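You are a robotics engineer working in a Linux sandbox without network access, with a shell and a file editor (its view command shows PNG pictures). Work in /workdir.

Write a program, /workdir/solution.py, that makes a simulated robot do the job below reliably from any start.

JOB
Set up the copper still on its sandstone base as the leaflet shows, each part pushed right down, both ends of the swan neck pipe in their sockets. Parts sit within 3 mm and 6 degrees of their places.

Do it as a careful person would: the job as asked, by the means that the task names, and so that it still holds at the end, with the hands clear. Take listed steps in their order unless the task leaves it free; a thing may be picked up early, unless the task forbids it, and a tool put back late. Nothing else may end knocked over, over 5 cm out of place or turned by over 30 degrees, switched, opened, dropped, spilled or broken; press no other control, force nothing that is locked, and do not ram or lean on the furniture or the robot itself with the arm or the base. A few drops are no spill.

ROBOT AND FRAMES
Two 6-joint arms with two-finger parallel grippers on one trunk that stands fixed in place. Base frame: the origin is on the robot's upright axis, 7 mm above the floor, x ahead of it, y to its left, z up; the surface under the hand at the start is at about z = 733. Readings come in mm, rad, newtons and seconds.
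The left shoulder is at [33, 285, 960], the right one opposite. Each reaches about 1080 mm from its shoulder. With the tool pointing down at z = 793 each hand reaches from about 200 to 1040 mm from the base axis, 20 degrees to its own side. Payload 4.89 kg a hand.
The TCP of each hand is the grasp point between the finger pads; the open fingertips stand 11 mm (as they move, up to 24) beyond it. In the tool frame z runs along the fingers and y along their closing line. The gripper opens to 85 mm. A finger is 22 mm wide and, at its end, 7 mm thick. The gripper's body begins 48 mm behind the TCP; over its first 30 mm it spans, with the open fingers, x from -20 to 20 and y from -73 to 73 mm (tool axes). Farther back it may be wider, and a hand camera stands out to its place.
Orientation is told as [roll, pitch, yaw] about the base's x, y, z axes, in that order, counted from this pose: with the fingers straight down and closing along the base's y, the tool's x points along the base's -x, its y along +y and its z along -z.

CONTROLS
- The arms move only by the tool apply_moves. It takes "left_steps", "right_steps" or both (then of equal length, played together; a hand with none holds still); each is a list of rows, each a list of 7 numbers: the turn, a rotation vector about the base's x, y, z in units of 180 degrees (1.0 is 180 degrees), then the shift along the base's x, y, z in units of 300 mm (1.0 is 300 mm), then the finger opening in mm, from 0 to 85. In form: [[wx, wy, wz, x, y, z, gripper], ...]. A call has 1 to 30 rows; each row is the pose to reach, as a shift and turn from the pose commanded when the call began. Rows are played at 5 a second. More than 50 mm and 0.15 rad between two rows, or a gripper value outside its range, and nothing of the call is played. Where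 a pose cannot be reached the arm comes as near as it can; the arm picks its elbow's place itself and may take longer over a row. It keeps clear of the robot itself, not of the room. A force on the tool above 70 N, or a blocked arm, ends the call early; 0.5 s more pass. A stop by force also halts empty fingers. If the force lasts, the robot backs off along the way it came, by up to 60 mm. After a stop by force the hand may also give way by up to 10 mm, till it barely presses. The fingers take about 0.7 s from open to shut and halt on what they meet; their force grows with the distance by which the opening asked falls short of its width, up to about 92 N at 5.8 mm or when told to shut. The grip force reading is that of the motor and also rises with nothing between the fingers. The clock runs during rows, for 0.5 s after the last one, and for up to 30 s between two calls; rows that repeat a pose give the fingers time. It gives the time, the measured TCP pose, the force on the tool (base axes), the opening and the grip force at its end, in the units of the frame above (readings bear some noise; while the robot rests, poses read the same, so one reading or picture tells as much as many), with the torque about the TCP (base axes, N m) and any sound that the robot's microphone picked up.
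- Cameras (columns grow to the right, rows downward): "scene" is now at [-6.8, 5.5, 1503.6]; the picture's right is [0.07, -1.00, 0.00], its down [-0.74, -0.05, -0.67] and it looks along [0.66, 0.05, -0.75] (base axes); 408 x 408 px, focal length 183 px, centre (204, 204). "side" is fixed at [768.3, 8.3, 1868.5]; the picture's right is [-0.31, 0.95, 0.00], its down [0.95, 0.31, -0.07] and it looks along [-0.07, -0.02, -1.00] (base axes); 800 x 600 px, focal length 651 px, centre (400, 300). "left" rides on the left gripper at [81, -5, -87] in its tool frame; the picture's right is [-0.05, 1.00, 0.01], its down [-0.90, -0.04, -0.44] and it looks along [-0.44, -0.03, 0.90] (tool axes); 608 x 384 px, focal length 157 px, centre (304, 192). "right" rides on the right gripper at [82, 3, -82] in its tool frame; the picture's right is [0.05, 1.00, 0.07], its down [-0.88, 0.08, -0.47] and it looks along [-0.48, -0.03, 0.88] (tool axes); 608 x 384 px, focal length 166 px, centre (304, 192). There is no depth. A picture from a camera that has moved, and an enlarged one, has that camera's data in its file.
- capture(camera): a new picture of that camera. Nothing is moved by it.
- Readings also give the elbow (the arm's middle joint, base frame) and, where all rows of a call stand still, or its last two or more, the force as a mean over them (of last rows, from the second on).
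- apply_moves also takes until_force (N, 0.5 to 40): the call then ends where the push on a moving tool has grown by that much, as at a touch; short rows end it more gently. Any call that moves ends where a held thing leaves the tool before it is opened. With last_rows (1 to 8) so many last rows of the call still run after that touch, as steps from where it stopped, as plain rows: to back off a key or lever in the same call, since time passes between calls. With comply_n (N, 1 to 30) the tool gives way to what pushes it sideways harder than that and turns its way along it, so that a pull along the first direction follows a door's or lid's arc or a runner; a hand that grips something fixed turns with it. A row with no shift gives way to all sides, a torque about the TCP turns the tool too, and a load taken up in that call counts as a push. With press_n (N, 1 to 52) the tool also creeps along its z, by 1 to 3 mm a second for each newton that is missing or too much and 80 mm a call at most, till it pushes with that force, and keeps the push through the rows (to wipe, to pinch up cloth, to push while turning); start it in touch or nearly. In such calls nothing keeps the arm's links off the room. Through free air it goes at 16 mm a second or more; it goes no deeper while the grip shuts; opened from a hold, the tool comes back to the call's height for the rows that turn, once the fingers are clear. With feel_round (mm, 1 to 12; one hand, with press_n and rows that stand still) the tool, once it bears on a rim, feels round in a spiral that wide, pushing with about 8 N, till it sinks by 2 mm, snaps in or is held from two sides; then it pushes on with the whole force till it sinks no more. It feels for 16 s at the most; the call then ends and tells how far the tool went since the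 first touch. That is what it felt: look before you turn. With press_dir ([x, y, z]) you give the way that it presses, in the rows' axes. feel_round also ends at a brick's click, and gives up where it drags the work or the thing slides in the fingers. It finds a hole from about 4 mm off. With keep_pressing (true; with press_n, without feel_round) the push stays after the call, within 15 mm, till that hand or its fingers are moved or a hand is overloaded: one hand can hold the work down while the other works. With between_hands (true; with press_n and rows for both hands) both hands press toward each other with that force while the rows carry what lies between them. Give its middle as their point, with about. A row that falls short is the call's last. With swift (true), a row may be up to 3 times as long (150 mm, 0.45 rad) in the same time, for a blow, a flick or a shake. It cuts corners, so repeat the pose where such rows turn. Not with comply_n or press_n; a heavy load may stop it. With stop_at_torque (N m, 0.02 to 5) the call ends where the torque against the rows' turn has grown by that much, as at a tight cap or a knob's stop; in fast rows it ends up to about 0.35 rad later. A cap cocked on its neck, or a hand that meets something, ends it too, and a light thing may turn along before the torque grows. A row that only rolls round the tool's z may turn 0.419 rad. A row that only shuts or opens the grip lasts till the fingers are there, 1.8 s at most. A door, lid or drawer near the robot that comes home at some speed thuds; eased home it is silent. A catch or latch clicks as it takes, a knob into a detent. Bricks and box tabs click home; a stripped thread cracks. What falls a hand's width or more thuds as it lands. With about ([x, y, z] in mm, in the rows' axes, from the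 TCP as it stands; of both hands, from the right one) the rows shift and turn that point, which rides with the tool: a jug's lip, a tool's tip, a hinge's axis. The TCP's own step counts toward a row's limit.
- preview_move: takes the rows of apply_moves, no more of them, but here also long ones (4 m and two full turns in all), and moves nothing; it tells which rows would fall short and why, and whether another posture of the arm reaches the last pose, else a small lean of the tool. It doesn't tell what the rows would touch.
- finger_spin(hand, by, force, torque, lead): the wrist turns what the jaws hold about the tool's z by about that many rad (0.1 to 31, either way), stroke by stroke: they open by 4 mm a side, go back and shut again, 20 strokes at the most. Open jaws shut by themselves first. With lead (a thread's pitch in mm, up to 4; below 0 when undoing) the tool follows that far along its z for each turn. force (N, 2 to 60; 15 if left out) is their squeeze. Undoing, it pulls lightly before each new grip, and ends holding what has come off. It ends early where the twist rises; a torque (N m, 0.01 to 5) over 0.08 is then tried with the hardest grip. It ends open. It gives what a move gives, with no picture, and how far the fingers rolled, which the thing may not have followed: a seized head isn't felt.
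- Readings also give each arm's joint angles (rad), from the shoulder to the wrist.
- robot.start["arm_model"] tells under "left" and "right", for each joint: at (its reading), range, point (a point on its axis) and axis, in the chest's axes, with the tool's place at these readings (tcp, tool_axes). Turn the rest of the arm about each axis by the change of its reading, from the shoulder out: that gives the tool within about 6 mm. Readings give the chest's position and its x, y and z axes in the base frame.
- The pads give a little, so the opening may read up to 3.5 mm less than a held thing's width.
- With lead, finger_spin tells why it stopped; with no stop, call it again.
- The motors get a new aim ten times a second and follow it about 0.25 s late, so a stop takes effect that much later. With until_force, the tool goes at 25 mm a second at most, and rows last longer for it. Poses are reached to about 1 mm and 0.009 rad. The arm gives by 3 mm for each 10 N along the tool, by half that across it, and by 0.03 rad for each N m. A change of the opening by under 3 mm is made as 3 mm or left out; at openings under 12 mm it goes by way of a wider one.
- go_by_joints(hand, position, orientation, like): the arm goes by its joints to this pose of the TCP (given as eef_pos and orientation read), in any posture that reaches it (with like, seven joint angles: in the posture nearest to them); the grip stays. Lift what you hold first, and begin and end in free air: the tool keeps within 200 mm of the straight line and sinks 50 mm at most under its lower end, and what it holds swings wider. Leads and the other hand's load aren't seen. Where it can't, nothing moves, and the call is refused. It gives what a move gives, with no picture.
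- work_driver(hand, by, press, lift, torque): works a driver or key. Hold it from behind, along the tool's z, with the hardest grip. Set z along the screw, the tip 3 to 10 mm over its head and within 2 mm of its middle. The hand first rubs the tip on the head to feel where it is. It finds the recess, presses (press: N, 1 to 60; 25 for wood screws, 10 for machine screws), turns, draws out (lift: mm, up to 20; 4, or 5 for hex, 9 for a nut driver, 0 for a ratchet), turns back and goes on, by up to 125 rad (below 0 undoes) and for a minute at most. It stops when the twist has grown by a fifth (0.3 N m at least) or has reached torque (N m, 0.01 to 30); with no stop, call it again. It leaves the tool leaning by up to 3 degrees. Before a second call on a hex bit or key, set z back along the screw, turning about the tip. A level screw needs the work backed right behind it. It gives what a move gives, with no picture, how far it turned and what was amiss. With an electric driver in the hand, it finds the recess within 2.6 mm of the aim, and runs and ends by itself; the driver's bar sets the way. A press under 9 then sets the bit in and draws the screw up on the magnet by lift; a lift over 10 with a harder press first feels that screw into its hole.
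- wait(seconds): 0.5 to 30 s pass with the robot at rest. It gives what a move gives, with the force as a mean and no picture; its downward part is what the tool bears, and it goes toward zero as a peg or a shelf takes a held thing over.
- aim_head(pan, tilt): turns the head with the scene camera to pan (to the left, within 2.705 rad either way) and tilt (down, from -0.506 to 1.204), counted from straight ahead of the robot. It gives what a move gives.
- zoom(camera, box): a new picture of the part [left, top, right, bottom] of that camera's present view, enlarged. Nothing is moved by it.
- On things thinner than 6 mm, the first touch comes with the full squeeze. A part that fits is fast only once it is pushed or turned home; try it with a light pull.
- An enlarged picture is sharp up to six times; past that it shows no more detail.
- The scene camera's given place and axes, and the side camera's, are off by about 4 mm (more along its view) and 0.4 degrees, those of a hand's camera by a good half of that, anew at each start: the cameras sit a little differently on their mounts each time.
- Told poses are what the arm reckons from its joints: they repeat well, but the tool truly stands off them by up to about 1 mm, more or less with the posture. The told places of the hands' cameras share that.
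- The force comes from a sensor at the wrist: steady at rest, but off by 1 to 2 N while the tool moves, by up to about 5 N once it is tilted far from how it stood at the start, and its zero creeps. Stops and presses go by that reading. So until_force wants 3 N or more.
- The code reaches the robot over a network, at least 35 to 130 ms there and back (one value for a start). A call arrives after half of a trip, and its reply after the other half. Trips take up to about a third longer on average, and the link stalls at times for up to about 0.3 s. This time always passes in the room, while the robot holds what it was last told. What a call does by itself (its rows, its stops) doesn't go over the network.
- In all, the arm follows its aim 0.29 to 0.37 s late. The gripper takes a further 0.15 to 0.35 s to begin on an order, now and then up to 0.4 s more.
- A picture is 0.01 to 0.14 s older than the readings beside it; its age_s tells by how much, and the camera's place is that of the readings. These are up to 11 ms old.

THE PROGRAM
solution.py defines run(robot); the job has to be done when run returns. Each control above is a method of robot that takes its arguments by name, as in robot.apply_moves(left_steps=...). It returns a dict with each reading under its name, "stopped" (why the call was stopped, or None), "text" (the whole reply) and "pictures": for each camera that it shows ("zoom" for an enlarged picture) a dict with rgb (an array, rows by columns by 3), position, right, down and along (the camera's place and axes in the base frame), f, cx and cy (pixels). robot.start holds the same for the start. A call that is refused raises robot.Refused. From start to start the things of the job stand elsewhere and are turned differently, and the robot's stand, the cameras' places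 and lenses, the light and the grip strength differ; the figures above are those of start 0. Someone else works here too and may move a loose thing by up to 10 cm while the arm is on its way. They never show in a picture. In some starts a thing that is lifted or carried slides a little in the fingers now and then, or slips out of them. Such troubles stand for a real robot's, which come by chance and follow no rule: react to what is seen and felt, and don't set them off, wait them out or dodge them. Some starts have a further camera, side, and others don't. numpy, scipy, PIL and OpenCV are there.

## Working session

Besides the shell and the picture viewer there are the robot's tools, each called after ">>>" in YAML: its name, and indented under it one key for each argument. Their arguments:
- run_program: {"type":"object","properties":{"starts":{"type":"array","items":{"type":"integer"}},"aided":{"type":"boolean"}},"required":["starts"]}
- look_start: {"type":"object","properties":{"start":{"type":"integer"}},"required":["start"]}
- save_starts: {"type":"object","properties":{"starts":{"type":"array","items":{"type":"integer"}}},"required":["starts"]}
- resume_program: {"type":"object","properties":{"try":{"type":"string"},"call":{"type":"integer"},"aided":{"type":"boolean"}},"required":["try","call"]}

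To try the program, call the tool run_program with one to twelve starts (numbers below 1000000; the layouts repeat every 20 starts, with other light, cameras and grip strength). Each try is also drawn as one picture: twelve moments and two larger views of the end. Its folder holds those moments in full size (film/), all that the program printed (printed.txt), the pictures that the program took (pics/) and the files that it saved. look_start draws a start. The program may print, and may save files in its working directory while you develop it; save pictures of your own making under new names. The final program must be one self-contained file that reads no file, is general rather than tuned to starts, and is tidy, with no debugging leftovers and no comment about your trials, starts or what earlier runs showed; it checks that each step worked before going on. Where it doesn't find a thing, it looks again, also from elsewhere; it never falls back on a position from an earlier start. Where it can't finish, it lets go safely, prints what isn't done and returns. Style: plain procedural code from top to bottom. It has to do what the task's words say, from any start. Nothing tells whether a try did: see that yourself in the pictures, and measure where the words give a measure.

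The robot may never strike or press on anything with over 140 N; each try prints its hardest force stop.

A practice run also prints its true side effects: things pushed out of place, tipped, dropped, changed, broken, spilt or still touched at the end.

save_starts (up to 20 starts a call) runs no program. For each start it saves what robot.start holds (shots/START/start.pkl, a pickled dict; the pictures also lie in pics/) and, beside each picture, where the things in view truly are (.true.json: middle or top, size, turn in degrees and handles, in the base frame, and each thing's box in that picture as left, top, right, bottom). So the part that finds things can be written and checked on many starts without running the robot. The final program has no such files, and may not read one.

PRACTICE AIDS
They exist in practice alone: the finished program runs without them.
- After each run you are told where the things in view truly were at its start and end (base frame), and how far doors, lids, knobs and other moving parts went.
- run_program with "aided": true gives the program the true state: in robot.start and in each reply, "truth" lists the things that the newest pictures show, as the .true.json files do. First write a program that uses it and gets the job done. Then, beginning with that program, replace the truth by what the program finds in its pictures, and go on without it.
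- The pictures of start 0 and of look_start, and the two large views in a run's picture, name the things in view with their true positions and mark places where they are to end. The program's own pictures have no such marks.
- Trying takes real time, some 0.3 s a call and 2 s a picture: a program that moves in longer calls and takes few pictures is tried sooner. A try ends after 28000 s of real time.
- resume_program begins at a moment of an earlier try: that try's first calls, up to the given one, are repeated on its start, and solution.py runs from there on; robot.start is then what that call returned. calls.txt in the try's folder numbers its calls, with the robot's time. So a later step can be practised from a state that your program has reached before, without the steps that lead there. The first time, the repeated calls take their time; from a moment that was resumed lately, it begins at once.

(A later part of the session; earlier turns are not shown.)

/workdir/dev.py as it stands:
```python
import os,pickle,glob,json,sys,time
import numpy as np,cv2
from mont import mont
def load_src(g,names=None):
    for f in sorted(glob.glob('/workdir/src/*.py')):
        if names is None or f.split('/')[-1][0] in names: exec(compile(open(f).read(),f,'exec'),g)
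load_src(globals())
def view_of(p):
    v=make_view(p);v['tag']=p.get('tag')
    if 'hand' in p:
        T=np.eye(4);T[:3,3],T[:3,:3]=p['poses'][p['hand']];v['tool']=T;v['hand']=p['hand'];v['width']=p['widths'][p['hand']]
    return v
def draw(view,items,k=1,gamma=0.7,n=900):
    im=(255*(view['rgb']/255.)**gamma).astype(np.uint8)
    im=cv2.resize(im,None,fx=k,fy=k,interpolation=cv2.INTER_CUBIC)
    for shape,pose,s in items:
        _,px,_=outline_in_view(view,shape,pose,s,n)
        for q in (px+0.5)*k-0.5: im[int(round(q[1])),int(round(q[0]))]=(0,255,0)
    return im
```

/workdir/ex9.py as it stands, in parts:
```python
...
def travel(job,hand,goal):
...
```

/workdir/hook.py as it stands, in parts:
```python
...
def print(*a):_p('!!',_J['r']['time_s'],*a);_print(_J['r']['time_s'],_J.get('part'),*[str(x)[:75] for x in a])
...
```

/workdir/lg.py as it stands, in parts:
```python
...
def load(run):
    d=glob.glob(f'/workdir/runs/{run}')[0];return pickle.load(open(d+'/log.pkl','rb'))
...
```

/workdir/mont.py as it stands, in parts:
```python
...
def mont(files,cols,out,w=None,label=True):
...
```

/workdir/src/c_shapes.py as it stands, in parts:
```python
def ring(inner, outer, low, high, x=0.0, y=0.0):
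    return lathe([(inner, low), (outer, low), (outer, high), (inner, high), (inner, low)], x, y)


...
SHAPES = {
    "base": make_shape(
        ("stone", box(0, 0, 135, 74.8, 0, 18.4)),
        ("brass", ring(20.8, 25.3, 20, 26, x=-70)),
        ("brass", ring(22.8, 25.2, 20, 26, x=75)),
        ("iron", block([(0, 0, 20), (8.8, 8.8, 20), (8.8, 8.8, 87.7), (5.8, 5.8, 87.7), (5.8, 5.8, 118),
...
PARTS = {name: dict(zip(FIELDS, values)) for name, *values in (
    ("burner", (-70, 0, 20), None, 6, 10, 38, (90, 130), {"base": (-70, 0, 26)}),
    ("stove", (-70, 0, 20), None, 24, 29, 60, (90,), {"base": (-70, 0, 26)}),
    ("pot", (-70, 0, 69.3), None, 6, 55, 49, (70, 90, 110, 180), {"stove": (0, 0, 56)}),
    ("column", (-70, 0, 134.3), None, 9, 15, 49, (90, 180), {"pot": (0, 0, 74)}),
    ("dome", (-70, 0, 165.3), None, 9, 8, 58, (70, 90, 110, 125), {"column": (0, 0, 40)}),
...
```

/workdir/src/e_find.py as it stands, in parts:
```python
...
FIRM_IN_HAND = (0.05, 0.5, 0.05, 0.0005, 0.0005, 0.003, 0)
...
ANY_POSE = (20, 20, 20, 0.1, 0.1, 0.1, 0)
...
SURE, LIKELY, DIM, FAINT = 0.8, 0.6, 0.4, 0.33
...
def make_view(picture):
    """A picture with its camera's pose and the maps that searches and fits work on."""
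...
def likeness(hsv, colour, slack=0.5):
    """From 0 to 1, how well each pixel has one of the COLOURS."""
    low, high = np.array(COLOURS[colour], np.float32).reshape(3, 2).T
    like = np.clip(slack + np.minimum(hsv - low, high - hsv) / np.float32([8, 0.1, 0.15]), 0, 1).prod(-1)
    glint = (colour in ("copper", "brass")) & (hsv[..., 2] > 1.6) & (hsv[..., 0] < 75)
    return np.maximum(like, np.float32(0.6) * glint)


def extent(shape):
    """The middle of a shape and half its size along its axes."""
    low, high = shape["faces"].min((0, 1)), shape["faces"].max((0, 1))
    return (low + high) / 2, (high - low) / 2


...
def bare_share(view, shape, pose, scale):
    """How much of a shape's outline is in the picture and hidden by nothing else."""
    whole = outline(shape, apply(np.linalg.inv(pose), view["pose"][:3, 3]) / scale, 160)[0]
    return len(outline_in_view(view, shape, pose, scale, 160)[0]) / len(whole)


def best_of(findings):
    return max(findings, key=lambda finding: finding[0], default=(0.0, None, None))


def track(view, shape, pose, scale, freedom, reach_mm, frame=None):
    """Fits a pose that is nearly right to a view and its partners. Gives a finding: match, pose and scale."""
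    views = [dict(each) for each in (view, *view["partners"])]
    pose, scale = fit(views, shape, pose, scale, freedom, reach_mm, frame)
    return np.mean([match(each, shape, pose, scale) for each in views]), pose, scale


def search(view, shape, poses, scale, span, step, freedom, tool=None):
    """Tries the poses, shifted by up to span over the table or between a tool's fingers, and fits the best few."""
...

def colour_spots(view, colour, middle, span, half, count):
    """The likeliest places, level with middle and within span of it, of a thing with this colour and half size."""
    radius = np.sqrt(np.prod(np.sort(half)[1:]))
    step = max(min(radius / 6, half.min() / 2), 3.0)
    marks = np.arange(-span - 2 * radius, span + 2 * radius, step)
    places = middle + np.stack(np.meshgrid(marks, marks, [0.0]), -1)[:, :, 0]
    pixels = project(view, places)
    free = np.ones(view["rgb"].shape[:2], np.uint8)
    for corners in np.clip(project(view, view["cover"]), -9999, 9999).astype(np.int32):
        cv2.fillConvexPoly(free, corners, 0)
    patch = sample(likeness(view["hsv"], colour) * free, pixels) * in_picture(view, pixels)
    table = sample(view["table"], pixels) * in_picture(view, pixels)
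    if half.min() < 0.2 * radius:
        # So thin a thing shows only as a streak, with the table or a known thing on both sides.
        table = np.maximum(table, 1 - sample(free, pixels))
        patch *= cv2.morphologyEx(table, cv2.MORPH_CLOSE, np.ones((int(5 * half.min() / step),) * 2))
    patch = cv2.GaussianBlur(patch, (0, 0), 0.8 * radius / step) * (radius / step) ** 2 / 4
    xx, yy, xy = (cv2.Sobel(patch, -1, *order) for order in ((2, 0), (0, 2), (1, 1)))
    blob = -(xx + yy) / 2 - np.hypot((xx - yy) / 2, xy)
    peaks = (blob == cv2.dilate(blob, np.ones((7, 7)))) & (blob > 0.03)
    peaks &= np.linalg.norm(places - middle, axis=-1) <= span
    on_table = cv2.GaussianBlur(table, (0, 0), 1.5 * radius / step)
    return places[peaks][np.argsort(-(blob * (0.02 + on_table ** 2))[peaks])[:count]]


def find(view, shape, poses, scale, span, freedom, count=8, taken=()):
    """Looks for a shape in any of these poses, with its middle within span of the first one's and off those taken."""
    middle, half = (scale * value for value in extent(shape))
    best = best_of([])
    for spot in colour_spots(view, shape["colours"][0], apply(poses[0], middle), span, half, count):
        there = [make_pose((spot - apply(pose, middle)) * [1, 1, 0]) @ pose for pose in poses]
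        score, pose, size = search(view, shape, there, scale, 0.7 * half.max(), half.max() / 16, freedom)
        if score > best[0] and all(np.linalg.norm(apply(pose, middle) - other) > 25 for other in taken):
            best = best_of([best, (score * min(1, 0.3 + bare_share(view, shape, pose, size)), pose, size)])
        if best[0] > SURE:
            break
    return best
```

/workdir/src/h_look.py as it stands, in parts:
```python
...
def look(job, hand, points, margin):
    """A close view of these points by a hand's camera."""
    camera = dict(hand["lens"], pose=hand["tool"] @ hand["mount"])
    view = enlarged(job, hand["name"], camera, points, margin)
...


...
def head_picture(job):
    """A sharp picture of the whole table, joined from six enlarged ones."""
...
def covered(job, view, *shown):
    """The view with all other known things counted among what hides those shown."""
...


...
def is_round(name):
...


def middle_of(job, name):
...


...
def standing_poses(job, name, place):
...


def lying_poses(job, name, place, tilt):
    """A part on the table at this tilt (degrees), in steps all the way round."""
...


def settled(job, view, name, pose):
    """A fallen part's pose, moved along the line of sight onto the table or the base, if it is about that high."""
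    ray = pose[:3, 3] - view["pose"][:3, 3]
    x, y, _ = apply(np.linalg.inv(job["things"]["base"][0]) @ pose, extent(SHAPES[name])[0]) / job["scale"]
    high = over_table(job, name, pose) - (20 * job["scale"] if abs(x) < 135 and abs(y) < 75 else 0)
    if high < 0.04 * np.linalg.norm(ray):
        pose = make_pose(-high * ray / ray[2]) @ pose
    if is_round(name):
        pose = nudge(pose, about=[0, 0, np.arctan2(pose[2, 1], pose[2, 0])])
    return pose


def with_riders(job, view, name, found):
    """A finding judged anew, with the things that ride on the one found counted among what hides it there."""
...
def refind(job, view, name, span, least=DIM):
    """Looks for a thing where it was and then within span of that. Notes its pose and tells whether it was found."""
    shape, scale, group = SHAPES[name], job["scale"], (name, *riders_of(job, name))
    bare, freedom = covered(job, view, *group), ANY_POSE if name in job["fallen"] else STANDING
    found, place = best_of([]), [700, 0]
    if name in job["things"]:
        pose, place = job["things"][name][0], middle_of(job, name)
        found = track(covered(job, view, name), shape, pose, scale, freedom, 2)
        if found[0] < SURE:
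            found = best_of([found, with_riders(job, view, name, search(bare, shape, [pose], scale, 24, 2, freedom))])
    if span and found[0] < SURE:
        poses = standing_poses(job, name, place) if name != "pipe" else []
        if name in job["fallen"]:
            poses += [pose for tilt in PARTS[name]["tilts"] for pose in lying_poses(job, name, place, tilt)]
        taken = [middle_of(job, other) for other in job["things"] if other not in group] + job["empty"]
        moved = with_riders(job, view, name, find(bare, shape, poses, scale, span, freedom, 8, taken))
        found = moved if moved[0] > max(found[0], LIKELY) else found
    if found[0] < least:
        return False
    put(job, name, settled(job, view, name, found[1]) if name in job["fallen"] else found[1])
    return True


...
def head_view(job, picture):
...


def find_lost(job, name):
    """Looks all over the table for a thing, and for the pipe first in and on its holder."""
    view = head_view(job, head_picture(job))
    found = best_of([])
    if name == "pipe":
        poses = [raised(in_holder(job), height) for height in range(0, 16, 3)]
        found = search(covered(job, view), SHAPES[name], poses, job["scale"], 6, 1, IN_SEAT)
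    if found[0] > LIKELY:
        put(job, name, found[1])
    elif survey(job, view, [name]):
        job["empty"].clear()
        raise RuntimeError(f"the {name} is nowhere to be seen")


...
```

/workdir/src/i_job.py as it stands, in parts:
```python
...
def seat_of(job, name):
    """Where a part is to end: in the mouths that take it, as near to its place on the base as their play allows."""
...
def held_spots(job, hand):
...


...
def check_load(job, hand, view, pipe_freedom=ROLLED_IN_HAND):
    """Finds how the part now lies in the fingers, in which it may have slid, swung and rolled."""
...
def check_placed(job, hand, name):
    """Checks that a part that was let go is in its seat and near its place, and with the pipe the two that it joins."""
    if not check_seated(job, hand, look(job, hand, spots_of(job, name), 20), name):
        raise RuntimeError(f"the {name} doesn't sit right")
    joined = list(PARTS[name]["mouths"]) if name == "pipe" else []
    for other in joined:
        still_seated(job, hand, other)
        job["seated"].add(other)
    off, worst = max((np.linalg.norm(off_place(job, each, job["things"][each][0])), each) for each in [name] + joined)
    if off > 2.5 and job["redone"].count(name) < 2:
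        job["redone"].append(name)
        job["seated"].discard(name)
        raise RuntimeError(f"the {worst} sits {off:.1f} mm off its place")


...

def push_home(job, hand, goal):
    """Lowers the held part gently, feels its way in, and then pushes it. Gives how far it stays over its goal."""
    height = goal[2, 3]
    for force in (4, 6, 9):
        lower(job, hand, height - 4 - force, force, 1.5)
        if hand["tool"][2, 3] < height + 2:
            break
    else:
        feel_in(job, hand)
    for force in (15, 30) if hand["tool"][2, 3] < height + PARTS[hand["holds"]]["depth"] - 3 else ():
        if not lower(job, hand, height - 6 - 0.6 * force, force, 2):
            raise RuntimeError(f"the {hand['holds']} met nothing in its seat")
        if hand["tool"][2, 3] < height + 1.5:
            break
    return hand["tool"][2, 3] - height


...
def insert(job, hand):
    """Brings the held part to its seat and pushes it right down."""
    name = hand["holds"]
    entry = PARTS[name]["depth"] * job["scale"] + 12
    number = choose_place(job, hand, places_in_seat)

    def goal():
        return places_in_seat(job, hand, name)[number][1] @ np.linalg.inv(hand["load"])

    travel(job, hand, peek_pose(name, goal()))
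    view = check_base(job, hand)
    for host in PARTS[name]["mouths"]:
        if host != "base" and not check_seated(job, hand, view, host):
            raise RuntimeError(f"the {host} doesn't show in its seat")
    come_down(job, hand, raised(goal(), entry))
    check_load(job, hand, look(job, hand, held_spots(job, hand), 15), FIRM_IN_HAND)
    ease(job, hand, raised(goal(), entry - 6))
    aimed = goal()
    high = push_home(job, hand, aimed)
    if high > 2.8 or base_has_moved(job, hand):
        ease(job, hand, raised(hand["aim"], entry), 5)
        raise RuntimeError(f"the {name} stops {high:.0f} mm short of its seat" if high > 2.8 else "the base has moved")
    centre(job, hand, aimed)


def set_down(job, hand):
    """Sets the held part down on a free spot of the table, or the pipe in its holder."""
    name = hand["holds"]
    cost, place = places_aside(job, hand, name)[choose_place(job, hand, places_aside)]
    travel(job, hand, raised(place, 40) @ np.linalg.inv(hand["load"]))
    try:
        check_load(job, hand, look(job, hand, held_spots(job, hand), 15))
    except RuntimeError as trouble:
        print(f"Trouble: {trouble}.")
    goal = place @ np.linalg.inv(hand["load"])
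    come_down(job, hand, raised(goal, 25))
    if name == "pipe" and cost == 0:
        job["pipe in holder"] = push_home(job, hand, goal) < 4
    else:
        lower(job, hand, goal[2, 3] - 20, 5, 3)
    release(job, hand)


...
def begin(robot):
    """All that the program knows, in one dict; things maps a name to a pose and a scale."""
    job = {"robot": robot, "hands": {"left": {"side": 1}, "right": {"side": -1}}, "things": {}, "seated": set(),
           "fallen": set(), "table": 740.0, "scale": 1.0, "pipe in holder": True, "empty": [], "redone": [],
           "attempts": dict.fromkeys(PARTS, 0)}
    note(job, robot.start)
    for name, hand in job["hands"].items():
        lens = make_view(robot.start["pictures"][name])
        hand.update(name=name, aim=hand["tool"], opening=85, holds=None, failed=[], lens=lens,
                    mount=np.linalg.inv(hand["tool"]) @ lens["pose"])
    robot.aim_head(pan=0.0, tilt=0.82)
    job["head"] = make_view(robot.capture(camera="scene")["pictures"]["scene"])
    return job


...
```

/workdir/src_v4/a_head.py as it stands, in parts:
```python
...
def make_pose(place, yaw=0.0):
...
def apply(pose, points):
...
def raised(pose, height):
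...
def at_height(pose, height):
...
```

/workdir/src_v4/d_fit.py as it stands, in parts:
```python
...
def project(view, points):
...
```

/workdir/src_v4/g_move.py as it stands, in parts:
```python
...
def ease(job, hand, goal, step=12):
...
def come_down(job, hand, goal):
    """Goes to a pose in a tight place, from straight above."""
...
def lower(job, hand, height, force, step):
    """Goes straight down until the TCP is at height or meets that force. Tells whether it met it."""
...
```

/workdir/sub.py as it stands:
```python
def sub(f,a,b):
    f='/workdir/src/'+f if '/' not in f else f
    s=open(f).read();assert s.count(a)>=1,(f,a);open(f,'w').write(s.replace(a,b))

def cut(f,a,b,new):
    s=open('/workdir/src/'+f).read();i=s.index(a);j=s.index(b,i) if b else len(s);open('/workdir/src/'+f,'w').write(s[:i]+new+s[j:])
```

View /tmp/a.png

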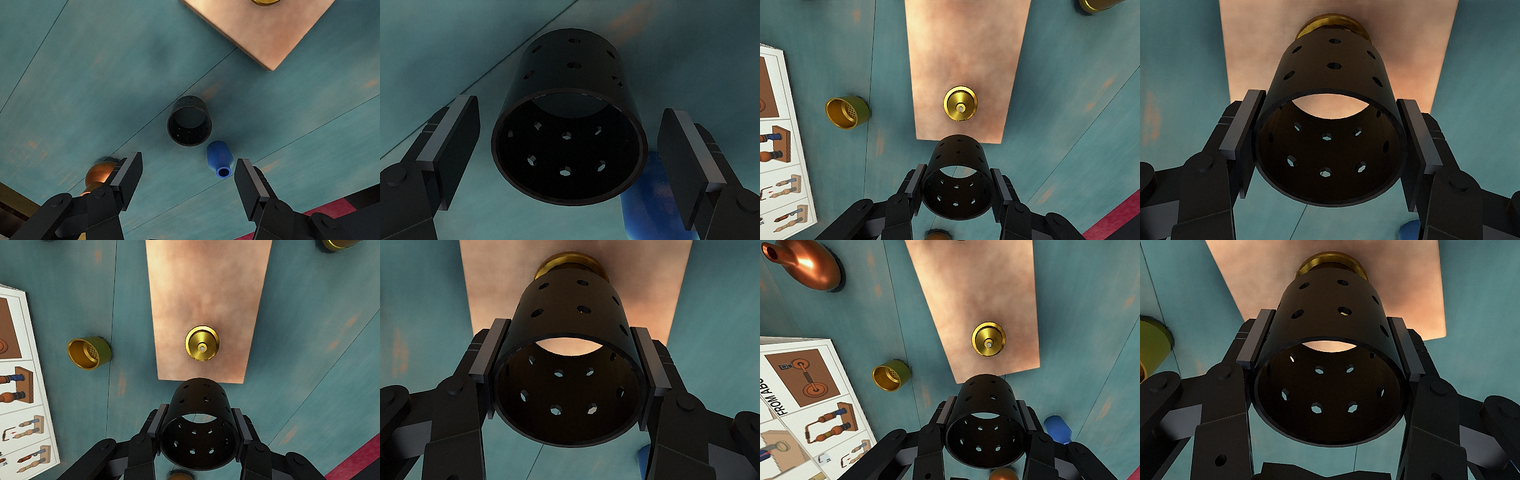

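```bash
cd /workdir && cp -r src src_v5 && python3 - <<'E'
from sub import *
# guarded descent
sub('i_job.py','''    come_down(job, hand, raised(goal(), entry))
    check_load''','''    descend(job, hand, goal(), entry)
    check_load''')
sub('i_job.py','''    come_down(job, hand, raised(goal, 25))
''','''    descend(job, hand, goal, 25)
''')
sub('i_job.py','''    travel(job, hand, raised(place, 40) @ np.linalg.inv(hand["load"]))''','''    travel(job, hand, raised(place, 55) @ np.linalg.inv(hand["load"]))''')
sub('i_job.py','''def push_home(job, hand, goal):''','''def descend(job, hand, goal, height):
    """Comes down to this height over goal: by touch from where the fingers could hit the part if it slipped out."""
    name = hand["holds"]
    safe = (2 * extent(SHAPES[name])[1][2] - PARTS[name]["tips"]) * job["scale"] + 10
    come_down(job, hand, raised(goal, max(safe, height + 5)))
    if lower(job, hand, goal[2, 3] + height, 8, 4):
        raise RuntimeError(f"the {name} slipped out or met something on its way down")


def push_home(job, hand, goal):''')
sub('i_job.py','''    height = goal[2, 3]
    for force in (4, 6, 9):''','''    name, height, seat = hand["holds"], goal[2, 3], goal @ hand["load"]
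    for force in (4, 6, 9):''')
sub('i_job.py','''height + PARTS[hand["holds"]]["depth"] - 3 else ():
        if not lower(job, hand, height - 6 - 0.6 * force, force, 2):
            raise RuntimeError(f"the {hand['holds']} met nothing in its seat")
''','''height + PARTS[name]["depth"] - 3 else ():
        if not lower(job, hand, height - 6 - 0.6 * force, force, 2):
            # Either the fingers have slid down the part, or nothing bears it.
            ease(job, hand, at_height(hand["aim"], hand["tool"][2, 3]))
            check_load(job, hand, look(job, hand, held_spots(job, hand), 15), FIRM_IN_HAND)
            if (hand["tool"] @ hand["load"])[2, 3] < seat[2, 3] - 5:
                raise RuntimeError(f"the {name} met nothing in its seat")
''')
sub('i_job.py','''    if off > 2.5 and job["redone"].count(name) < 2:
        job["redone"].append(name)
''','''    if off > (2.5 if job["attempts"][name] <= 5 else 3):
''')
sub('i_job.py',''' "redone": [],''','')
# parts fallen on the base
sub('e_find.py','''def colour_spots(view, colour, middle, span, half, count):
    """The likeliest places, level with middle and within span of it, of a thing with this colour and half size."""
''','''def colour_spots(view, shape, pose, scale, span, count):
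    """The likeliest places, by its colour, of the middle of a shape that is shifted from pose by up to span."""
    middle, half = apply(pose, extent(shape)[0] * scale), extent(shape)[1] * scale
''')
sub('e_find.py','''    for corners in np.clip(project(view, view["cover"]), -9999, 9999).astype(np.int32):
''','''    higher = view["cover"][..., 2].max(1) > apply(pose, shape["faces"] * scale)[..., 2].min()
    for corners in np.clip(project(view, view["cover"][higher]), -9999, 9999).astype(np.int32):
''')
sub('e_find.py','''likeness(view["hsv"], colour) * free''','''likeness(view["hsv"], shape["colours"][0]) * free''')
sub('e_find.py','''colour_spots(view, shape["colours"][0], apply(poses[0], middle), span, half, count)''','''colour_spots(view, shape, poses[0], scale, span, count)''')
sub('h_look.py','''        poses = standing_poses(job, name, place) if name != "pipe" else []
        if name in job["fallen"]:
            poses += [pose for tilt in PARTS[name]["tilts"] for pose in lying_poses(job, name, place, tilt)]
        taken = [middle_of(job, other) for other in job["things"] if other not in group] + job["empty"]
        moved = with_riders(job, view, name, find(bare, shape, poses, scale, span, freedom, 8, taken))
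''','''        taken = [middle_of(job, other) for other in job["things"] if other not in group] + job["empty"]
        moved = find(bare, shape, resting_poses(job, name, place), scale, span, freedom, 8, taken)
        if name in job["fallen"] and moved[0] < SURE:
            poses = [raised(pose, 20 * scale) for pose in resting_poses(job, name, middle_of(job, "base"))]
            moved = best_of([moved, find(bare, shape, poses, scale, 170, freedom, 8, taken)])
        moved = with_riders(job, view, name, moved)
''')
sub('h_look.py','''def settled(job, view, name, pose):''','''def resting_poses(job, name, place):
    """The ways in which a thing may rest on the table."""
    tilts = PARTS[name]["tilts"] if name in job["fallen"] else ()
    lying = [pose for tilt in tilts for pose in lying_poses(job, name, place, tilt)]
    return lying if name == "pipe" else standing_poses(job, name, place) + lying


def settled(job, view, name, pose):''')
sub('h_look.py','''    view = head_view(job, head_picture(job))
    found = best_of([])
''','''    view, found = head_view(job, head_picture(job)), best_of([])
    job["fallen"] |= {name} & set(PARTS)
''')
sub('h_look.py','"""Looks all over the table for a thing, and for','"""Looks all over the table for a thing, upright or not, and for')
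sub('c_shapes.py','38, (90, 130),','38, (90, 110, 130),')
E
cat > t16.py <<'E'
from lg import *
from PIL import Image
def pic(i):
    f=f'runs/033_start200/pics/{i:03d}_zoom';return make_view(dict(json.load(open(f+'.json')),rgb=np.array(Image.open(f+'.png').convert('RGB'))))
for i in (65,67,71,75,78,87,90,93,153):
    v=pic(i);s=.94;B=make_pose([615,51,791-59*s],np.radians(13))
    job=dict(things={'base':(B,s)},seated=set(),fallen={'burner'},table=B[2,3],scale=s,empty=[]);job['pipe in holder']=True
    refind(job,v,'base',0);job['things']['burner']=(seat_of(job,'burner'),s)
    a=track(covered(job,v,'burner'),SHAPES['burner'],seat_of(job,'burner'),s,ANY_POSE,2)[0]
    r=refind(job,v,'burner',150);P=job['things']['burner'][0]
    print(i,round(a,2),r,middle_of(job,'burner').round(),P[:3,2],round(track(covered(job,v,'burner'),SHAPES['burner'],P,s,ANY_POSE,2)[0],2))
E
python3 t16.py
```

```text
65 0.43 True [686.  66. 770.] [ 0.81  0.03 -0.59] 0.98
67 0.57 True [681.  74. 769.] [ 0.72  0.01 -0.69] 0.86
71 0.29 True [543.  39. 774.] [-0.04  0.01  1.  ] 0.52
75 0.62 True [688.  65. 769.] [ 0.7  -0.   -0.71] 1.0
78 0.39 True [677.  63. 769.] [ 0.61 -0.4  -0.68] 0.97
87 0.64 True [545.  37. 798.] [-0.04  0.15  0.99] 0.68
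90 0.65 True [560.  35. 769.] [ 0.53  0.46 -0.71] 0.68
93 0.38 True [542.  40. 774.] [-0.07  0.02  1.  ] 0.48
153 0.25 False [551.  36. 774.] [0. 0. 1.] 0.25
```

```bash
cd /workdir && cat > t17.py <<'E'
from lg import *
from PIL import Image
def pic(i):
    f=f'runs/033_start200/pics/{i:03d}_zoom';return make_view(dict(json.load(open(f+'.json')),rgb=np.array(Image.open(f+'.png').convert('RGB'))))
ims=[]
for i in (65,90,71,153):
    v=pic(i);s=.94;B=make_pose([615,51,791-59*s],np.radians(13));sh=SHAPES['burner']
    job=dict(things={'base':(B,s)},seated=set(),fallen={'burner'},table=B[2,3],scale=s,empty=[]);job['pipe in holder']=True
    refind(job,v,'base',0);bare=covered(job,v,'burner')
    poses=[raised(p,20*s) for p in resting_poses(job,'burner',middle_of(job,'base'))]
    print(colour_spots(bare,sh,poses[0],s,170,8)[:,:2].round().tolist())
    poses=[raised(p,20*s) for p in resting_poses(job,'burner',[558,27])]
    sc,P,_=search(bare,sh,poses,s,13,1.2,ANY_POSE);print(i,round(sc,2),apply(P,[0,0,20*s]).round(),P[:3,2],round(bare_share(bare,sh,P,s),2))
    im=draw(bare,[(sh,P,s)],2,n=300);c=2*project(v,apply(P,[0,0,20])).astype(int);r=int(v['f']/3.2);ims.append(im[max(c[1]-r,0):c[1]+r,c[0]-r:c[0]+r])
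mont(ims,4,'/tmp/a.png',300)
E
python3 t17.py
```

```text
[[526.0, -22.0], [526.0, 93.0], [611.0, -7.0], [553.0, 33.0], [702.0, 57.0], [671.0, 96.0], [653.0, 60.0], [523.0, 24.0]]
65 0.68 [545.  29. 779.] [-0.44 -0.66 -0.6 ] 1.0
[[525.0, -20.0], [652.0, 128.0], [691.0, 137.0], [555.0, 28.0], [685.0, 46.0]]
90 0.69 [561.  34. 764.] [ 0.54  0.46 -0.71] 1.0
[[563.0, 2.0], [508.0, -4.0], [605.0, 29.0], [569.0, 84.0], [536.0, 44.0]]
71 0.66 [550.  32. 774.] [ 0.66 -0.65 -0.37] 1.0
[[521.0, 5.0], [557.0, 8.0], [560.0, 47.0], [508.0, 56.0], [596.0, 41.0]]
153 0.47 [553.  41. 774.] [-0.18 -0.73 -0.66] 1.0
```

View /tmp/a.png

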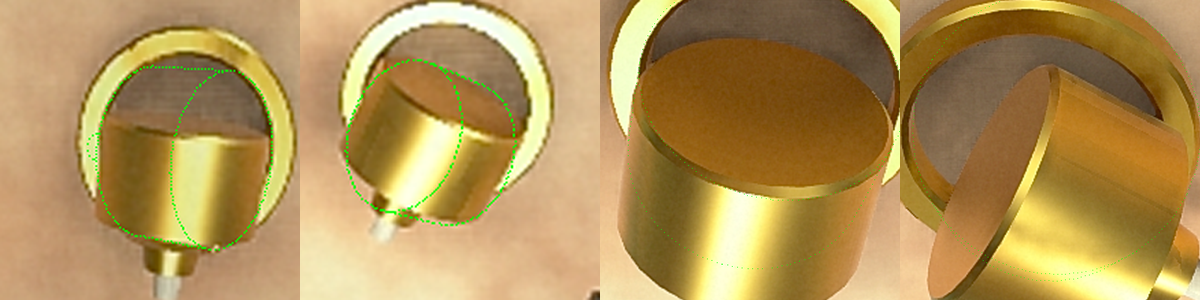

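```bash
cd /workdir && python3 - <<'E'
from sub import *
sub('h_look.py','''            poses = [raised(pose, 20 * scale) for pose in resting_poses(job, name, middle_of(job, "base"))]
            moved = best_of([moved, find(bare, shape, poses, scale, 170, freedom, 8, taken)])
''','''            moved = best_of([moved, find(bare, shape, poses_on_base(job, name), scale, 170, freedom, 8, taken)])
''')
sub('h_look.py','''def settled(job, view, name, pose):''','''def poses_on_base(job, name):
    """The ways in which a fallen part may rest on the base, where a round one may also lean on a ring."""
    place = middle_of(job, "base")
    leaning = [pose for tilt in (20, 45, 60, 75) if is_round(name) for pose in lying_poses(job, name, place, tilt)]
    return [raised(pose, 20 * job["scale"]) for pose in resting_poses(job, name, place) + leaning]


def settled(job, view, name, pose):''')
E
time python3 t16.py
```

```text
65 0.43 True [686.  66. 770.] [ 0.81  0.03 -0.59] 0.98
67 0.57 True [681.  74. 769.] [ 0.72  0.01 -0.69] 0.86
71 0.29 True [543.  39. 774.] [-0.04  0.01  1.  ] 0.52
75 0.62 True [688.  65. 769.] [ 0.7  -0.   -0.71] 1.0
78 0.39 True [677.  63. 769.] [ 0.61 -0.4  -0.68] 0.97
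87 0.64 True [545.  37. 798.] [-0.04  0.15  0.99] 0.68
90 0.65 True [543.  40. 789.] [ 0.03 -0.02  1.  ] 0.66
93 0.38 True [557.  28. 780.] [ 0.76 -0.65  0.08] 0.88
153 0.25 False [551.  36. 774.] [0. 0. 1.] 0.25
real	0m58.026s
user	0m58.072s
sys	0m0.301s
```

```bash
cd /workdir && ls && wc -l src/*.py && cat build.sh && cat t16.py
```

```text
at.py
ba.py
build.sh
cmp.py
col.pkl
col.py
col2.py
dev.py
ends.py
ends.txt
ev.py
ev2.py
ev3.py
ev4.py
ex1.py
ex2.py
ex3.py
ex4.py
ex5.py
ex6.py
ex7.py
ex8.py
ex9.py
exb.sh
hook.py
lg.py
lib0.py
m_base.py
m_parts.py
m_pipe.py
models_dev.py
mont.py
pics
pv.py
q.py
q2.py
rect.py
runs
shots
solution.py
src
src_v2
src_v3
src_v4
src_v5
start0
sub.py
t1.py
t10.py
t11.py
t12.py
t13.py
t14.py
t15.py
t16.py
t17.py
t2.py
t3.py
t4.py
t5.py
t6.py
t7.py
t8.py
t9.py
tr.py
truths.py
   80 src/a_head.py
   66 src/b_mesh.py
   70 src/c_shapes.py
  110 src/d_fit.py
  161 src/e_find.py
  117 src/f_room.py
   83 src/g_move.py
  317 src/h_look.py
  568 src/i_job.py
 1572 total
#!/bin/bash
cd /workdir; cat src/*.py > solution.py; [ "$1" = final ] || cat hook.py >> solution.py; python3 -c "exec(open('solution.py').read())"
from lg import *
from PIL import Image
def pic(i):
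    f=f'runs/033_start200/pics/{i:03d}_zoom';return make_view(dict(json.load(open(f+'.json')),rgb=np.array(Image.open(f+'.png').convert('RGB'))))
for i in (65,67,71,75,78,87,90,93,153):
    v=pic(i);s=.94;B=make_pose([615,51,791-59*s],np.radians(13))
    job=dict(things={'base':(B,s)},seated=set(),fallen={'burner'},table=B[2,3],scale=s,empty=[]);job['pipe in holder']=True
    refind(job,v,'base',0);job['things']['burner']=(seat_of(job,'burner'),s)
    a=track(covered(job,v,'burner'),SHAPES['burner'],seat_of(job,'burner'),s,ANY_POSE,2)[0]
    r=refind(job,v,'burner',150);P=job['things']['burner'][0]
    print(i,round(a,2),r,middle_of(job,'burner').round(),P[:3,2],round(track(covered(job,v,'burner'),SHAPES['burner'],P,s,ANY_POSE,2)[0],2))
```

```bash
cd /workdir && cat src/a_head.py src/b_mesh.py src/c_shapes.py src/d_fit.py
```

```text
"""Sets up the copper still in the order of its leaflet.

Every thing has a small mesh (mm, at scale 1). Its outline is searched for in the pictures and then
fitted to their edges. Poses are 4 x 4 matrices in the base frame.
"""
import cv2
import numpy as np
from scipy.spatial import cKDTree
from scipy.spatial.transform import Rotation


# ---------------------------------------------------------------- poses

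def make_pose(place, yaw=0.0):
    pose = np.eye(4)
    pose[:3, :3] = turn([0, 0, yaw])
    pose[:3, 3] = place
    return pose


def turn(vector):
    return Rotation.from_rotvec(vector).as_matrix()


def turn_between(a, b):
    return Rotation.from_matrix(b[:3, :3] @ a[:3, :3].T).as_rotvec()


def apply(pose, points):
    return np.asarray(points, float) @ pose[:3, :3].T + pose[:3, 3]


def yaw_of(pose):
    """Heading of a thing or of a tool that points down; both have their y to the left at zero."""
    return np.arctan2(-pose[0, 1], pose[1, 1])


def tilt_of(pose):
    return np.arccos(np.clip(pose[2, 2], -1, 1))


def wrap(angle):
    return (angle + np.pi) % (2 * np.pi) - np.pi


def unit(vectors):
    return vectors / (np.linalg.norm(vectors, axis=-1, keepdims=True) + 1e-12)


def nudge(pose, shift=(0, 0, 0), about=(0, 0, 0)):
    """The pose shifted along and turned about its own axes."""
    change = make_pose(shift)
    change[:3, :3] = turn(about)
    return pose @ change


def raised(pose, height):
    return make_pose([0, 0, height]) @ pose


def at_height(pose, height):
    return raised(pose, height - pose[2, 3])


def distance(a, b):
    return np.linalg.norm(a[:3, 3] - b[:3, 3])


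def sideways(a, b):
    return np.linalg.norm(a[:2, 3] - b[:2, 3])


def alike(a, b):
    return sideways(a, b) < 15 and np.linalg.norm(turn_between(a, b)) < 0.3


def tool_pose(place, yaw):
    """The tool pointing straight down."""
    return make_pose(place, yaw) @ np.diag([-1.0, 1.0, -1.0, 1.0])


# ---------------------------------------------------------------- shapes

def loft(rings):
    """Triangles that join a row of closed rings of points."""
    a, d = rings[:-1], rings[1:]
    b, c = np.roll(a, -1, axis=1), np.roll(d, -1, axis=1)
    return np.concatenate([np.stack([a, b, c], 2), np.stack([a, c, d], 2)]).reshape(-1, 3, 3)


def lathe(profile, x=0.0, y=0.0, sides=36):
    """A round body from (radius, height) pairs: out along the foot, up the outside, down the inside."""
    a = np.arange(sides) * 2 * np.pi / sides
    return loft(np.array([np.c_[x + r * np.cos(a), y + r * np.sin(a), np.full(sides, z)] for r, z in profile]))


def block(profile, x=0.0, y=0.0):
    """A square body from (half length, half width, height) rows, ordered as for lathe."""
    return loft(np.array([[(x + a, y - b, z), (x + a, y + b, z), (x - a, y + b, z), (x - a, y - b, z)]
                          for a, b, z in profile], float))


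def box(x, y, half_x, half_y, low, high):
    return block([(0, 0, low), (half_x, half_y, low), (half_x, half_y, high), (0, 0, high)], x, y)


def tube(path, radius, sides=16):
    """A closed tube along (x, z) points."""
    path = np.insert(np.array(path, float), 1, 0, axis=1)
    runs = unit(np.diff(path, axis=0))
    ways = unit(np.r_[runs[:1], runs] + np.r_[runs, runs[-1:]])
    a = np.arange(sides)[:, None] * 2 * np.pi / sides
    rings = [p + radius * (np.cos(a) * [0, 1, 0] + np.sin(a) * np.cross(w, [0, 1, 0])) for p, w in zip(path, ways)]
    return loft(np.array([path[0] + 0 * a] + rings + [path[-1] + 0 * a]))


def scatter(faces, weights, count):
    """Points spread over the triangles by their weights, and the triangle of each."""
    total = np.cumsum(weights)
    index = np.searchsorted(total, (np.arange(count) + 0.5) * total[-1] / count)
    return np.einsum("nc,nck->nk", np.random.default_rng(0).dirichlet([1, 1, 1], count), faces[index]), index


def make_shape(*pieces):
    """Joins (colour, triangles) pieces and lists their ridges, each with the normals of its two faces."""
    faces, colours, ends, normals = [], [], [], []
    for colour, triangles in pieces:
        cross = np.cross(triangles[:, 1] - triangles[:, 0], triangles[:, 2] - triangles[:, 0])
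        real = np.linalg.norm(cross, axis=1) > 1e-6
        faces.append(triangles[real])
        colours += [colour] * int(real.sum())
        seen = {}
        for corners, normal in zip(triangles[real].round(6).tolist(), unit(cross[real])):
            for a, b in zip(corners, corners[1:] + corners[:1]):
                other = seen.pop((*b, *a), None)
                if other is None:
                    seen[(*a, *b)] = normal
                elif np.cross(normal, other) @ unit(np.subtract(b, a)) > 0.004:
                    ends.append((a, b))
                    normals.append((normal, other))
    faces, normals = np.concatenate(faces), np.array(normals)
    areas = np.linalg.norm(np.cross(faces[:, 1] - faces[:, 0], faces[:, 2] - faces[:, 0]), axis=1) / 2
    return {"faces": faces, "colours": np.array(colours), "ends": np.array(ends), "normals": normals,
            "sharp": (normals[:, 0] * normals[:, 1]).sum(1) < 0.73,
            "spots": scatter(faces, areas, int(min(areas.sum() / 14, 5000)))[0]}


def ring(inner, outer, low, high, x=0.0, y=0.0):
    return lathe([(inner, low), (outer, low), (outer, high), (inner, high), (inner, low)], x, y)


def bend(x, z, radius, start, end):
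    return [(x + radius * np.cos(a), z + radius * np.sin(a)) for a in np.radians(np.linspace(start, end, 6))]


SHAPES = {
    "base": make_shape(
        ("stone", box(0, 0, 135, 74.8, 0, 18.4)),
        ("brass", ring(20.8, 25.3, 20, 26, x=-70)),
        ("brass", ring(22.8, 25.2, 20, 26, x=75)),
        ("iron", block([(0, 0, 20), (8.8, 8.8, 20), (8.8, 8.8, 87.7), (5.8, 5.8, 87.7), (5.8, 5.8, 118),
                        (0, 0, 118)], 75, 48))),
    "burner": make_shape(
        ("brass", lathe([(0, 1), (19, 1), (19, 22.2), (7, 27), (6, 33.2), (3, 33.2), (3, 40.2), (0, 40.2)]))),
    "stove": make_shape(("iron", lathe([(27.3, 0.3), (29.8, 0.3), (29.8, 56.2), (28, 56.2), (27.3, 0.3)]))),
    "pot": make_shape(
        ("copper", lathe([(0, 0), (26.3, 0), (26.3, 6), (30.5, 6), (33, 8), (37.5, 14), (41, 22), (42, 27),
                          (40.7, 33), (37.2, 40), (30.5, 47), (24.5, 52.2), (24.5, 73.8), (22.2, 73.8),
                          (22.2, 8), (0, 8)]))),
    "column": make_shape(
        ("brass", lathe([(0, 0), (20.6, 0), (20.6, 9), (24.6, 9), (24.6, 39.9), (22.4, 39.9), (21.5, 12),
                          (18, 3), (0, 3)]))),
    "dome": make_shape(
        ("copper", lathe([(0, 0), (20.6, 0), (20.6, 9), (25.3, 9), (27.3, 13), (28.5, 17), (29.1, 21), (29, 25),
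                          (28.3, 29), (26.1, 33), (22.6, 37), (16.5, 41), (8.8, 46), (8.5, 58.1), (6.7, 58.1),
                          (5.3, 46), (0, 46)]))),
    "flask": make_shape(
        ("blue", lathe([(0, 1), (21, 1), (21, 36.3), (11, 48), (11, 60.2), (7.8, 60.2), (7.8, 4), (0, 4)]))),
    "bracket": make_shape(
        ("iron", ring(18.8, 27.1, 0, 7.1, x=-48)),
        ("iron", block([(6.5, 6.5, 0), (10.9, 10.9, 0), (10.9, 10.9, 23.6), (6.5, 6.5, 23.6), (6.5, 6.5, 0)])),
        ("iron", box(-16.5, 0, 5.6, 7, 0, 7.1))),
    "cooler": make_shape(
        ("copper", lathe([(0, 0), (18, 0), (18, 10.3), (26, 10.3), (26, 72), (23, 75), (8.5, 75), (8.5, 87),
                          (6.7, 87), (5.3, 75), (0, 75)]))),
    "pipe": make_shape(
        ("brown", tube([(-26.5, 86), (26.9, 79.2)], 8)),
        ("copper", tube([(-72.5, 52)] + bend(-61.2, 79, 11.3, 180, 82.7) + bend(61.2, 63.4, 11.3, 82.7, 0)
                        + [(72.5, 0)], 4.4))),
    "holder": make_shape(
        ("wood", box(0, 0, 95, 30, 0, 12)),
        ("wood", box(-72.5, 0, 13.5, 13.5, 12, 78)),
        ("wood", box(72.5, 0, 13.5, 13.5, 12, 26))),
    "leaflet": make_shape(
        ("paper", block([(0, 0, 0), (212, 97, 0), (212, 1, 269), (0, 0, 269)]))),
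}


# The parts in the leaflet's order. Each has its place on the base, its yaw against the base (None if it is round),
# how deep it goes in, how high over its foot the fingertips end, its width there, the tilts (degrees) at which
# it may lie when it has fallen over, and the mouths that take it (each a thing and a point of that).
FIELDS = ("place", "yaw", "depth", "tips", "width", "tilts", "mouths")
PARTS = {name: dict(zip(FIELDS, values)) for name, *values in (
    ("burner", (-70, 0, 20), None, 6, 10, 38, (90, 110, 130), {"base": (-70, 0, 26)}),
    ("stove", (-70, 0, 20), None, 24, 29, 60, (90,), {"base": (-70, 0, 26)}),
    ("pot", (-70, 0, 69.3), None, 6, 55, 49, (70, 90, 110, 180), {"stove": (0, 0, 56)}),
    ("column", (-70, 0, 134.3), None, 9, 15, 49, (90, 180), {"pot": (0, 0, 74)}),
    ("dome", (-70, 0, 165.3), None, 9, 8, 58, (70, 90, 110, 125), {"column": (0, 0, 40)}),
    ("flask", (75, 0, 20), None, 6, 17, 42, (90,), {"base": (75, 0, 26)}),
    ("bracket", (75, 48, 88), np.pi / 2, 30, 4, 22, (195,), {"base": (75, 48, 118)}),
    ("cooler", (75, 0, 84.4), None, 10, 43, 52, (90,), {"bracket": (-48, 0, 7)}),
    ("pipe", (2.5, 0, 160), 0.0, 12, 65, 16, (87, -87), {"dome": (0, 0, 58), "cooler": (0, 0, 87)}),
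)}

# The bracket sags away from its post and takes the pipe along, so the upper parts are left this far toward the post.
TOWARD_POST = {"pot": 0.4, "column": 0.7, "dome": 1.0, "cooler": 0.8, "pipe": 1.2}

# ---------------------------------------------------------------- outlines and their fit to edges

def project(view, points):
    local = (points - view["pose"][:3, 3]) @ view["pose"][:3, :3]
    return view["centre"] + view["f"] * local[..., :2] / np.maximum(local[..., 2:], 1.0)


def in_picture(view, pixels, margin=2):
    return ((pixels > margin) & (pixels < np.array(view["rgb"].shape[1::-1]) - 1 - margin)).all(-1)


def sample(image, pixels):
    pixels = pixels.astype(np.float32)
    return cv2.remap(image, pixels[..., 0], pixels[..., 1], cv2.INTER_LINEAR, borderMode=cv2.BORDER_REPLICATE)


def hidden(points, faces, eye, slack=1.5):
    """Which points lie more than slack behind one of the triangles, as seen from eye."""
    corners = faces - eye
    corners = corners[np.linalg.det(corners) < -1e-3]
    rays = (points - eye).astype(np.float32)
    mix = np.linalg.inv(corners).astype(np.float32)
    a, b, c = (mix[:, :, k] @ rays.T for k in range(3))
    behind = a + b + c > 1 + slack / np.linalg.norm(rays, axis=1)
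    return (behind & (a > 0) & (b > 0) & (c > 0)).any(0)


def outline(shape, eye, count):
    """Evenly spread points, with their directions, on the edges that show from eye (in the shape's frame)."""
    ends = shape["ends"]
    facing = np.einsum("efk,ek->ef", shape["normals"], eye - ends[:, 0]) > 0
    ends = ends[(facing[:, 0] != facing[:, 1]) | (facing[:, 0] & shape["sharp"])]
    lengths = np.linalg.norm(unit(ends[:, 1] - eye) - unit(ends[:, 0] - eye), axis=1)
    total = np.cumsum(lengths)
    marks = (np.arange(count) + 0.5) * total[-1] / count
    index = np.searchsorted(total, marks)
    runs = ends[index, 1] - ends[index, 0]
    points = ends[index, 1] - runs * ((total[index] - marks) / lengths[index])[:, None]
    shown = ~hidden(points, shape["faces"], eye)
    return points[shown], unit(runs[shown])


def outline_in_view(view, shape, pose, scale, count):
    """The outline's points in the base frame, their pixels and their normals in the picture."""
    eye = view["pose"][:3, 3]
    points, ways = outline(shape, apply(np.linalg.inv(pose), eye) / scale, count)
    points, ways = apply(pose, points * scale), ways @ pose[:3, :3].T
    pixels = project(view, points)
    across = unit(project(view, points + 0.1 * ways) - pixels)[:, ::-1] * [1, -1]
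    shown = in_picture(view, pixels) & ~hidden(points, view["cover"], eye)
    return points[shown], pixels[shown], across[shown]


def nearest_edges(view, pixels, across, reach):
    """For each pixel, the offset along its normal to the likeliest edge within reach, and that edge's strength."""
    steps = np.arange(-np.ceil(2.5 * reach) - 2, np.ceil(2.5 * reach) + 2.1, 0.5)
    lines = pixels[:, None] + steps[:, None] * across[:, None]
    along = (across[:, ::-1] * [1, -1])[:, None]
    profile = np.mean([sample(view["smooth"], lines + k * along) for k in (-1.5, 0, 1.5)], axis=0)
    slope = np.linalg.norm(profile[:, 2:] - profile[:, :-2], axis=2)
    before, here, after = slope[:, :-2], slope[:, 1:-1], slope[:, 2:]
    offsets = steps[2:-2] + 0.25 * (after - before) / np.maximum(2 * here - before - after, 1e-6)
    peaks = here * ((here >= before) & (here > after) & (here > view["grain"]))
    best = (np.arange(len(pixels)), np.argmax(peaks ** 0.7 * np.exp(-0.5 * (offsets / reach) ** 2), axis=1))
    return np.where(peaks[best] > 0, offsets[best], 0), peaks[best]


def edge_equations(view, shape, pose, scale, reach_mm, count):
    """Outline points, how their offsets (mm) grow with their motion, the offsets, and weights."""
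    points, pixels, across = outline_in_view(view, shape, pose, scale, count)
    if len(points) < 10:
        return np.zeros((0, 3)), np.zeros((0, 3)), np.zeros(0), np.zeros(0)
    local = (points - view["pose"][:3, 3]) @ view["pose"][:3, :3]
    pixel_mm = local[:, 2] / view["f"]
    reach = np.clip(reach_mm / np.median(pixel_mm), 1.0, 16.0)
    offsets, strength = nearest_edges(view, pixels, across, reach)
    gradient = np.c_[across, -(across * local[:, :2]).sum(1) / local[:, 2]] @ view["pose"][:3, :3].T
    weights = strength / (strength + view["grain"]) / (1 + (offsets / reach) ** 2) ** 2 / (reach * pixel_mm) ** 2
    return points, gradient, offsets * pixel_mm, weights


def motion_rows(pose, points, gradient):
    """How the offsets change as the points shift along, turn about and grow from the axes of pose."""
    points, gradient = apply(np.linalg.inv(pose), points), gradient @ pose[:3, :3]
    return np.c_[gradient, np.cross(points, gradient), (points * gradient).sum(1)]


def fit(views, shape, pose, scale, freedom, reach_mm, frame=None):
    """Draws a pose and scale onto the nearest edges of the views, and shifts each view as far as its play allows.

    freedom tells how far they may be off: along and about the axes of frame (else the shape's own), and in scale.
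    """
    frame = pose if frame is None else frame
    in_frame = np.linalg.inv(frame) @ pose
    stiffness = 1 / (np.r_[freedom, np.repeat([view["play"] for view in views], 3)] + 1e-6) ** 2
    gone = np.zeros(len(stiffness))
    for reach in list(np.geomspace(max(reach_mm, 0.6), 0.5, 7)) + [0.4]:
        matrix, pull = np.diag(stiffness), -stiffness * gone
        for view, own in zip(views, np.eye(len(views))):
            points, gradient, offsets, weights = edge_equations(view, shape, frame @ in_frame, scale, reach, 300)
            rows = np.c_[motion_rows(frame, points, gradient), np.kron(own, -gradient)]
            matrix += rows.T @ (rows * weights[:, None])
            pull += rows.T @ (weights * offsets)
        step = np.linalg.solve(matrix, pull)
        gone += step
        frame, scale = nudge(frame, step[:3], step[3:6]), scale * (1 + step[6])
        for view, shift in zip(views, step[7:].reshape(-1, 3)):
            view["pose"] = make_pose(shift) @ view["pose"]
    return frame @ in_frame, scale
```

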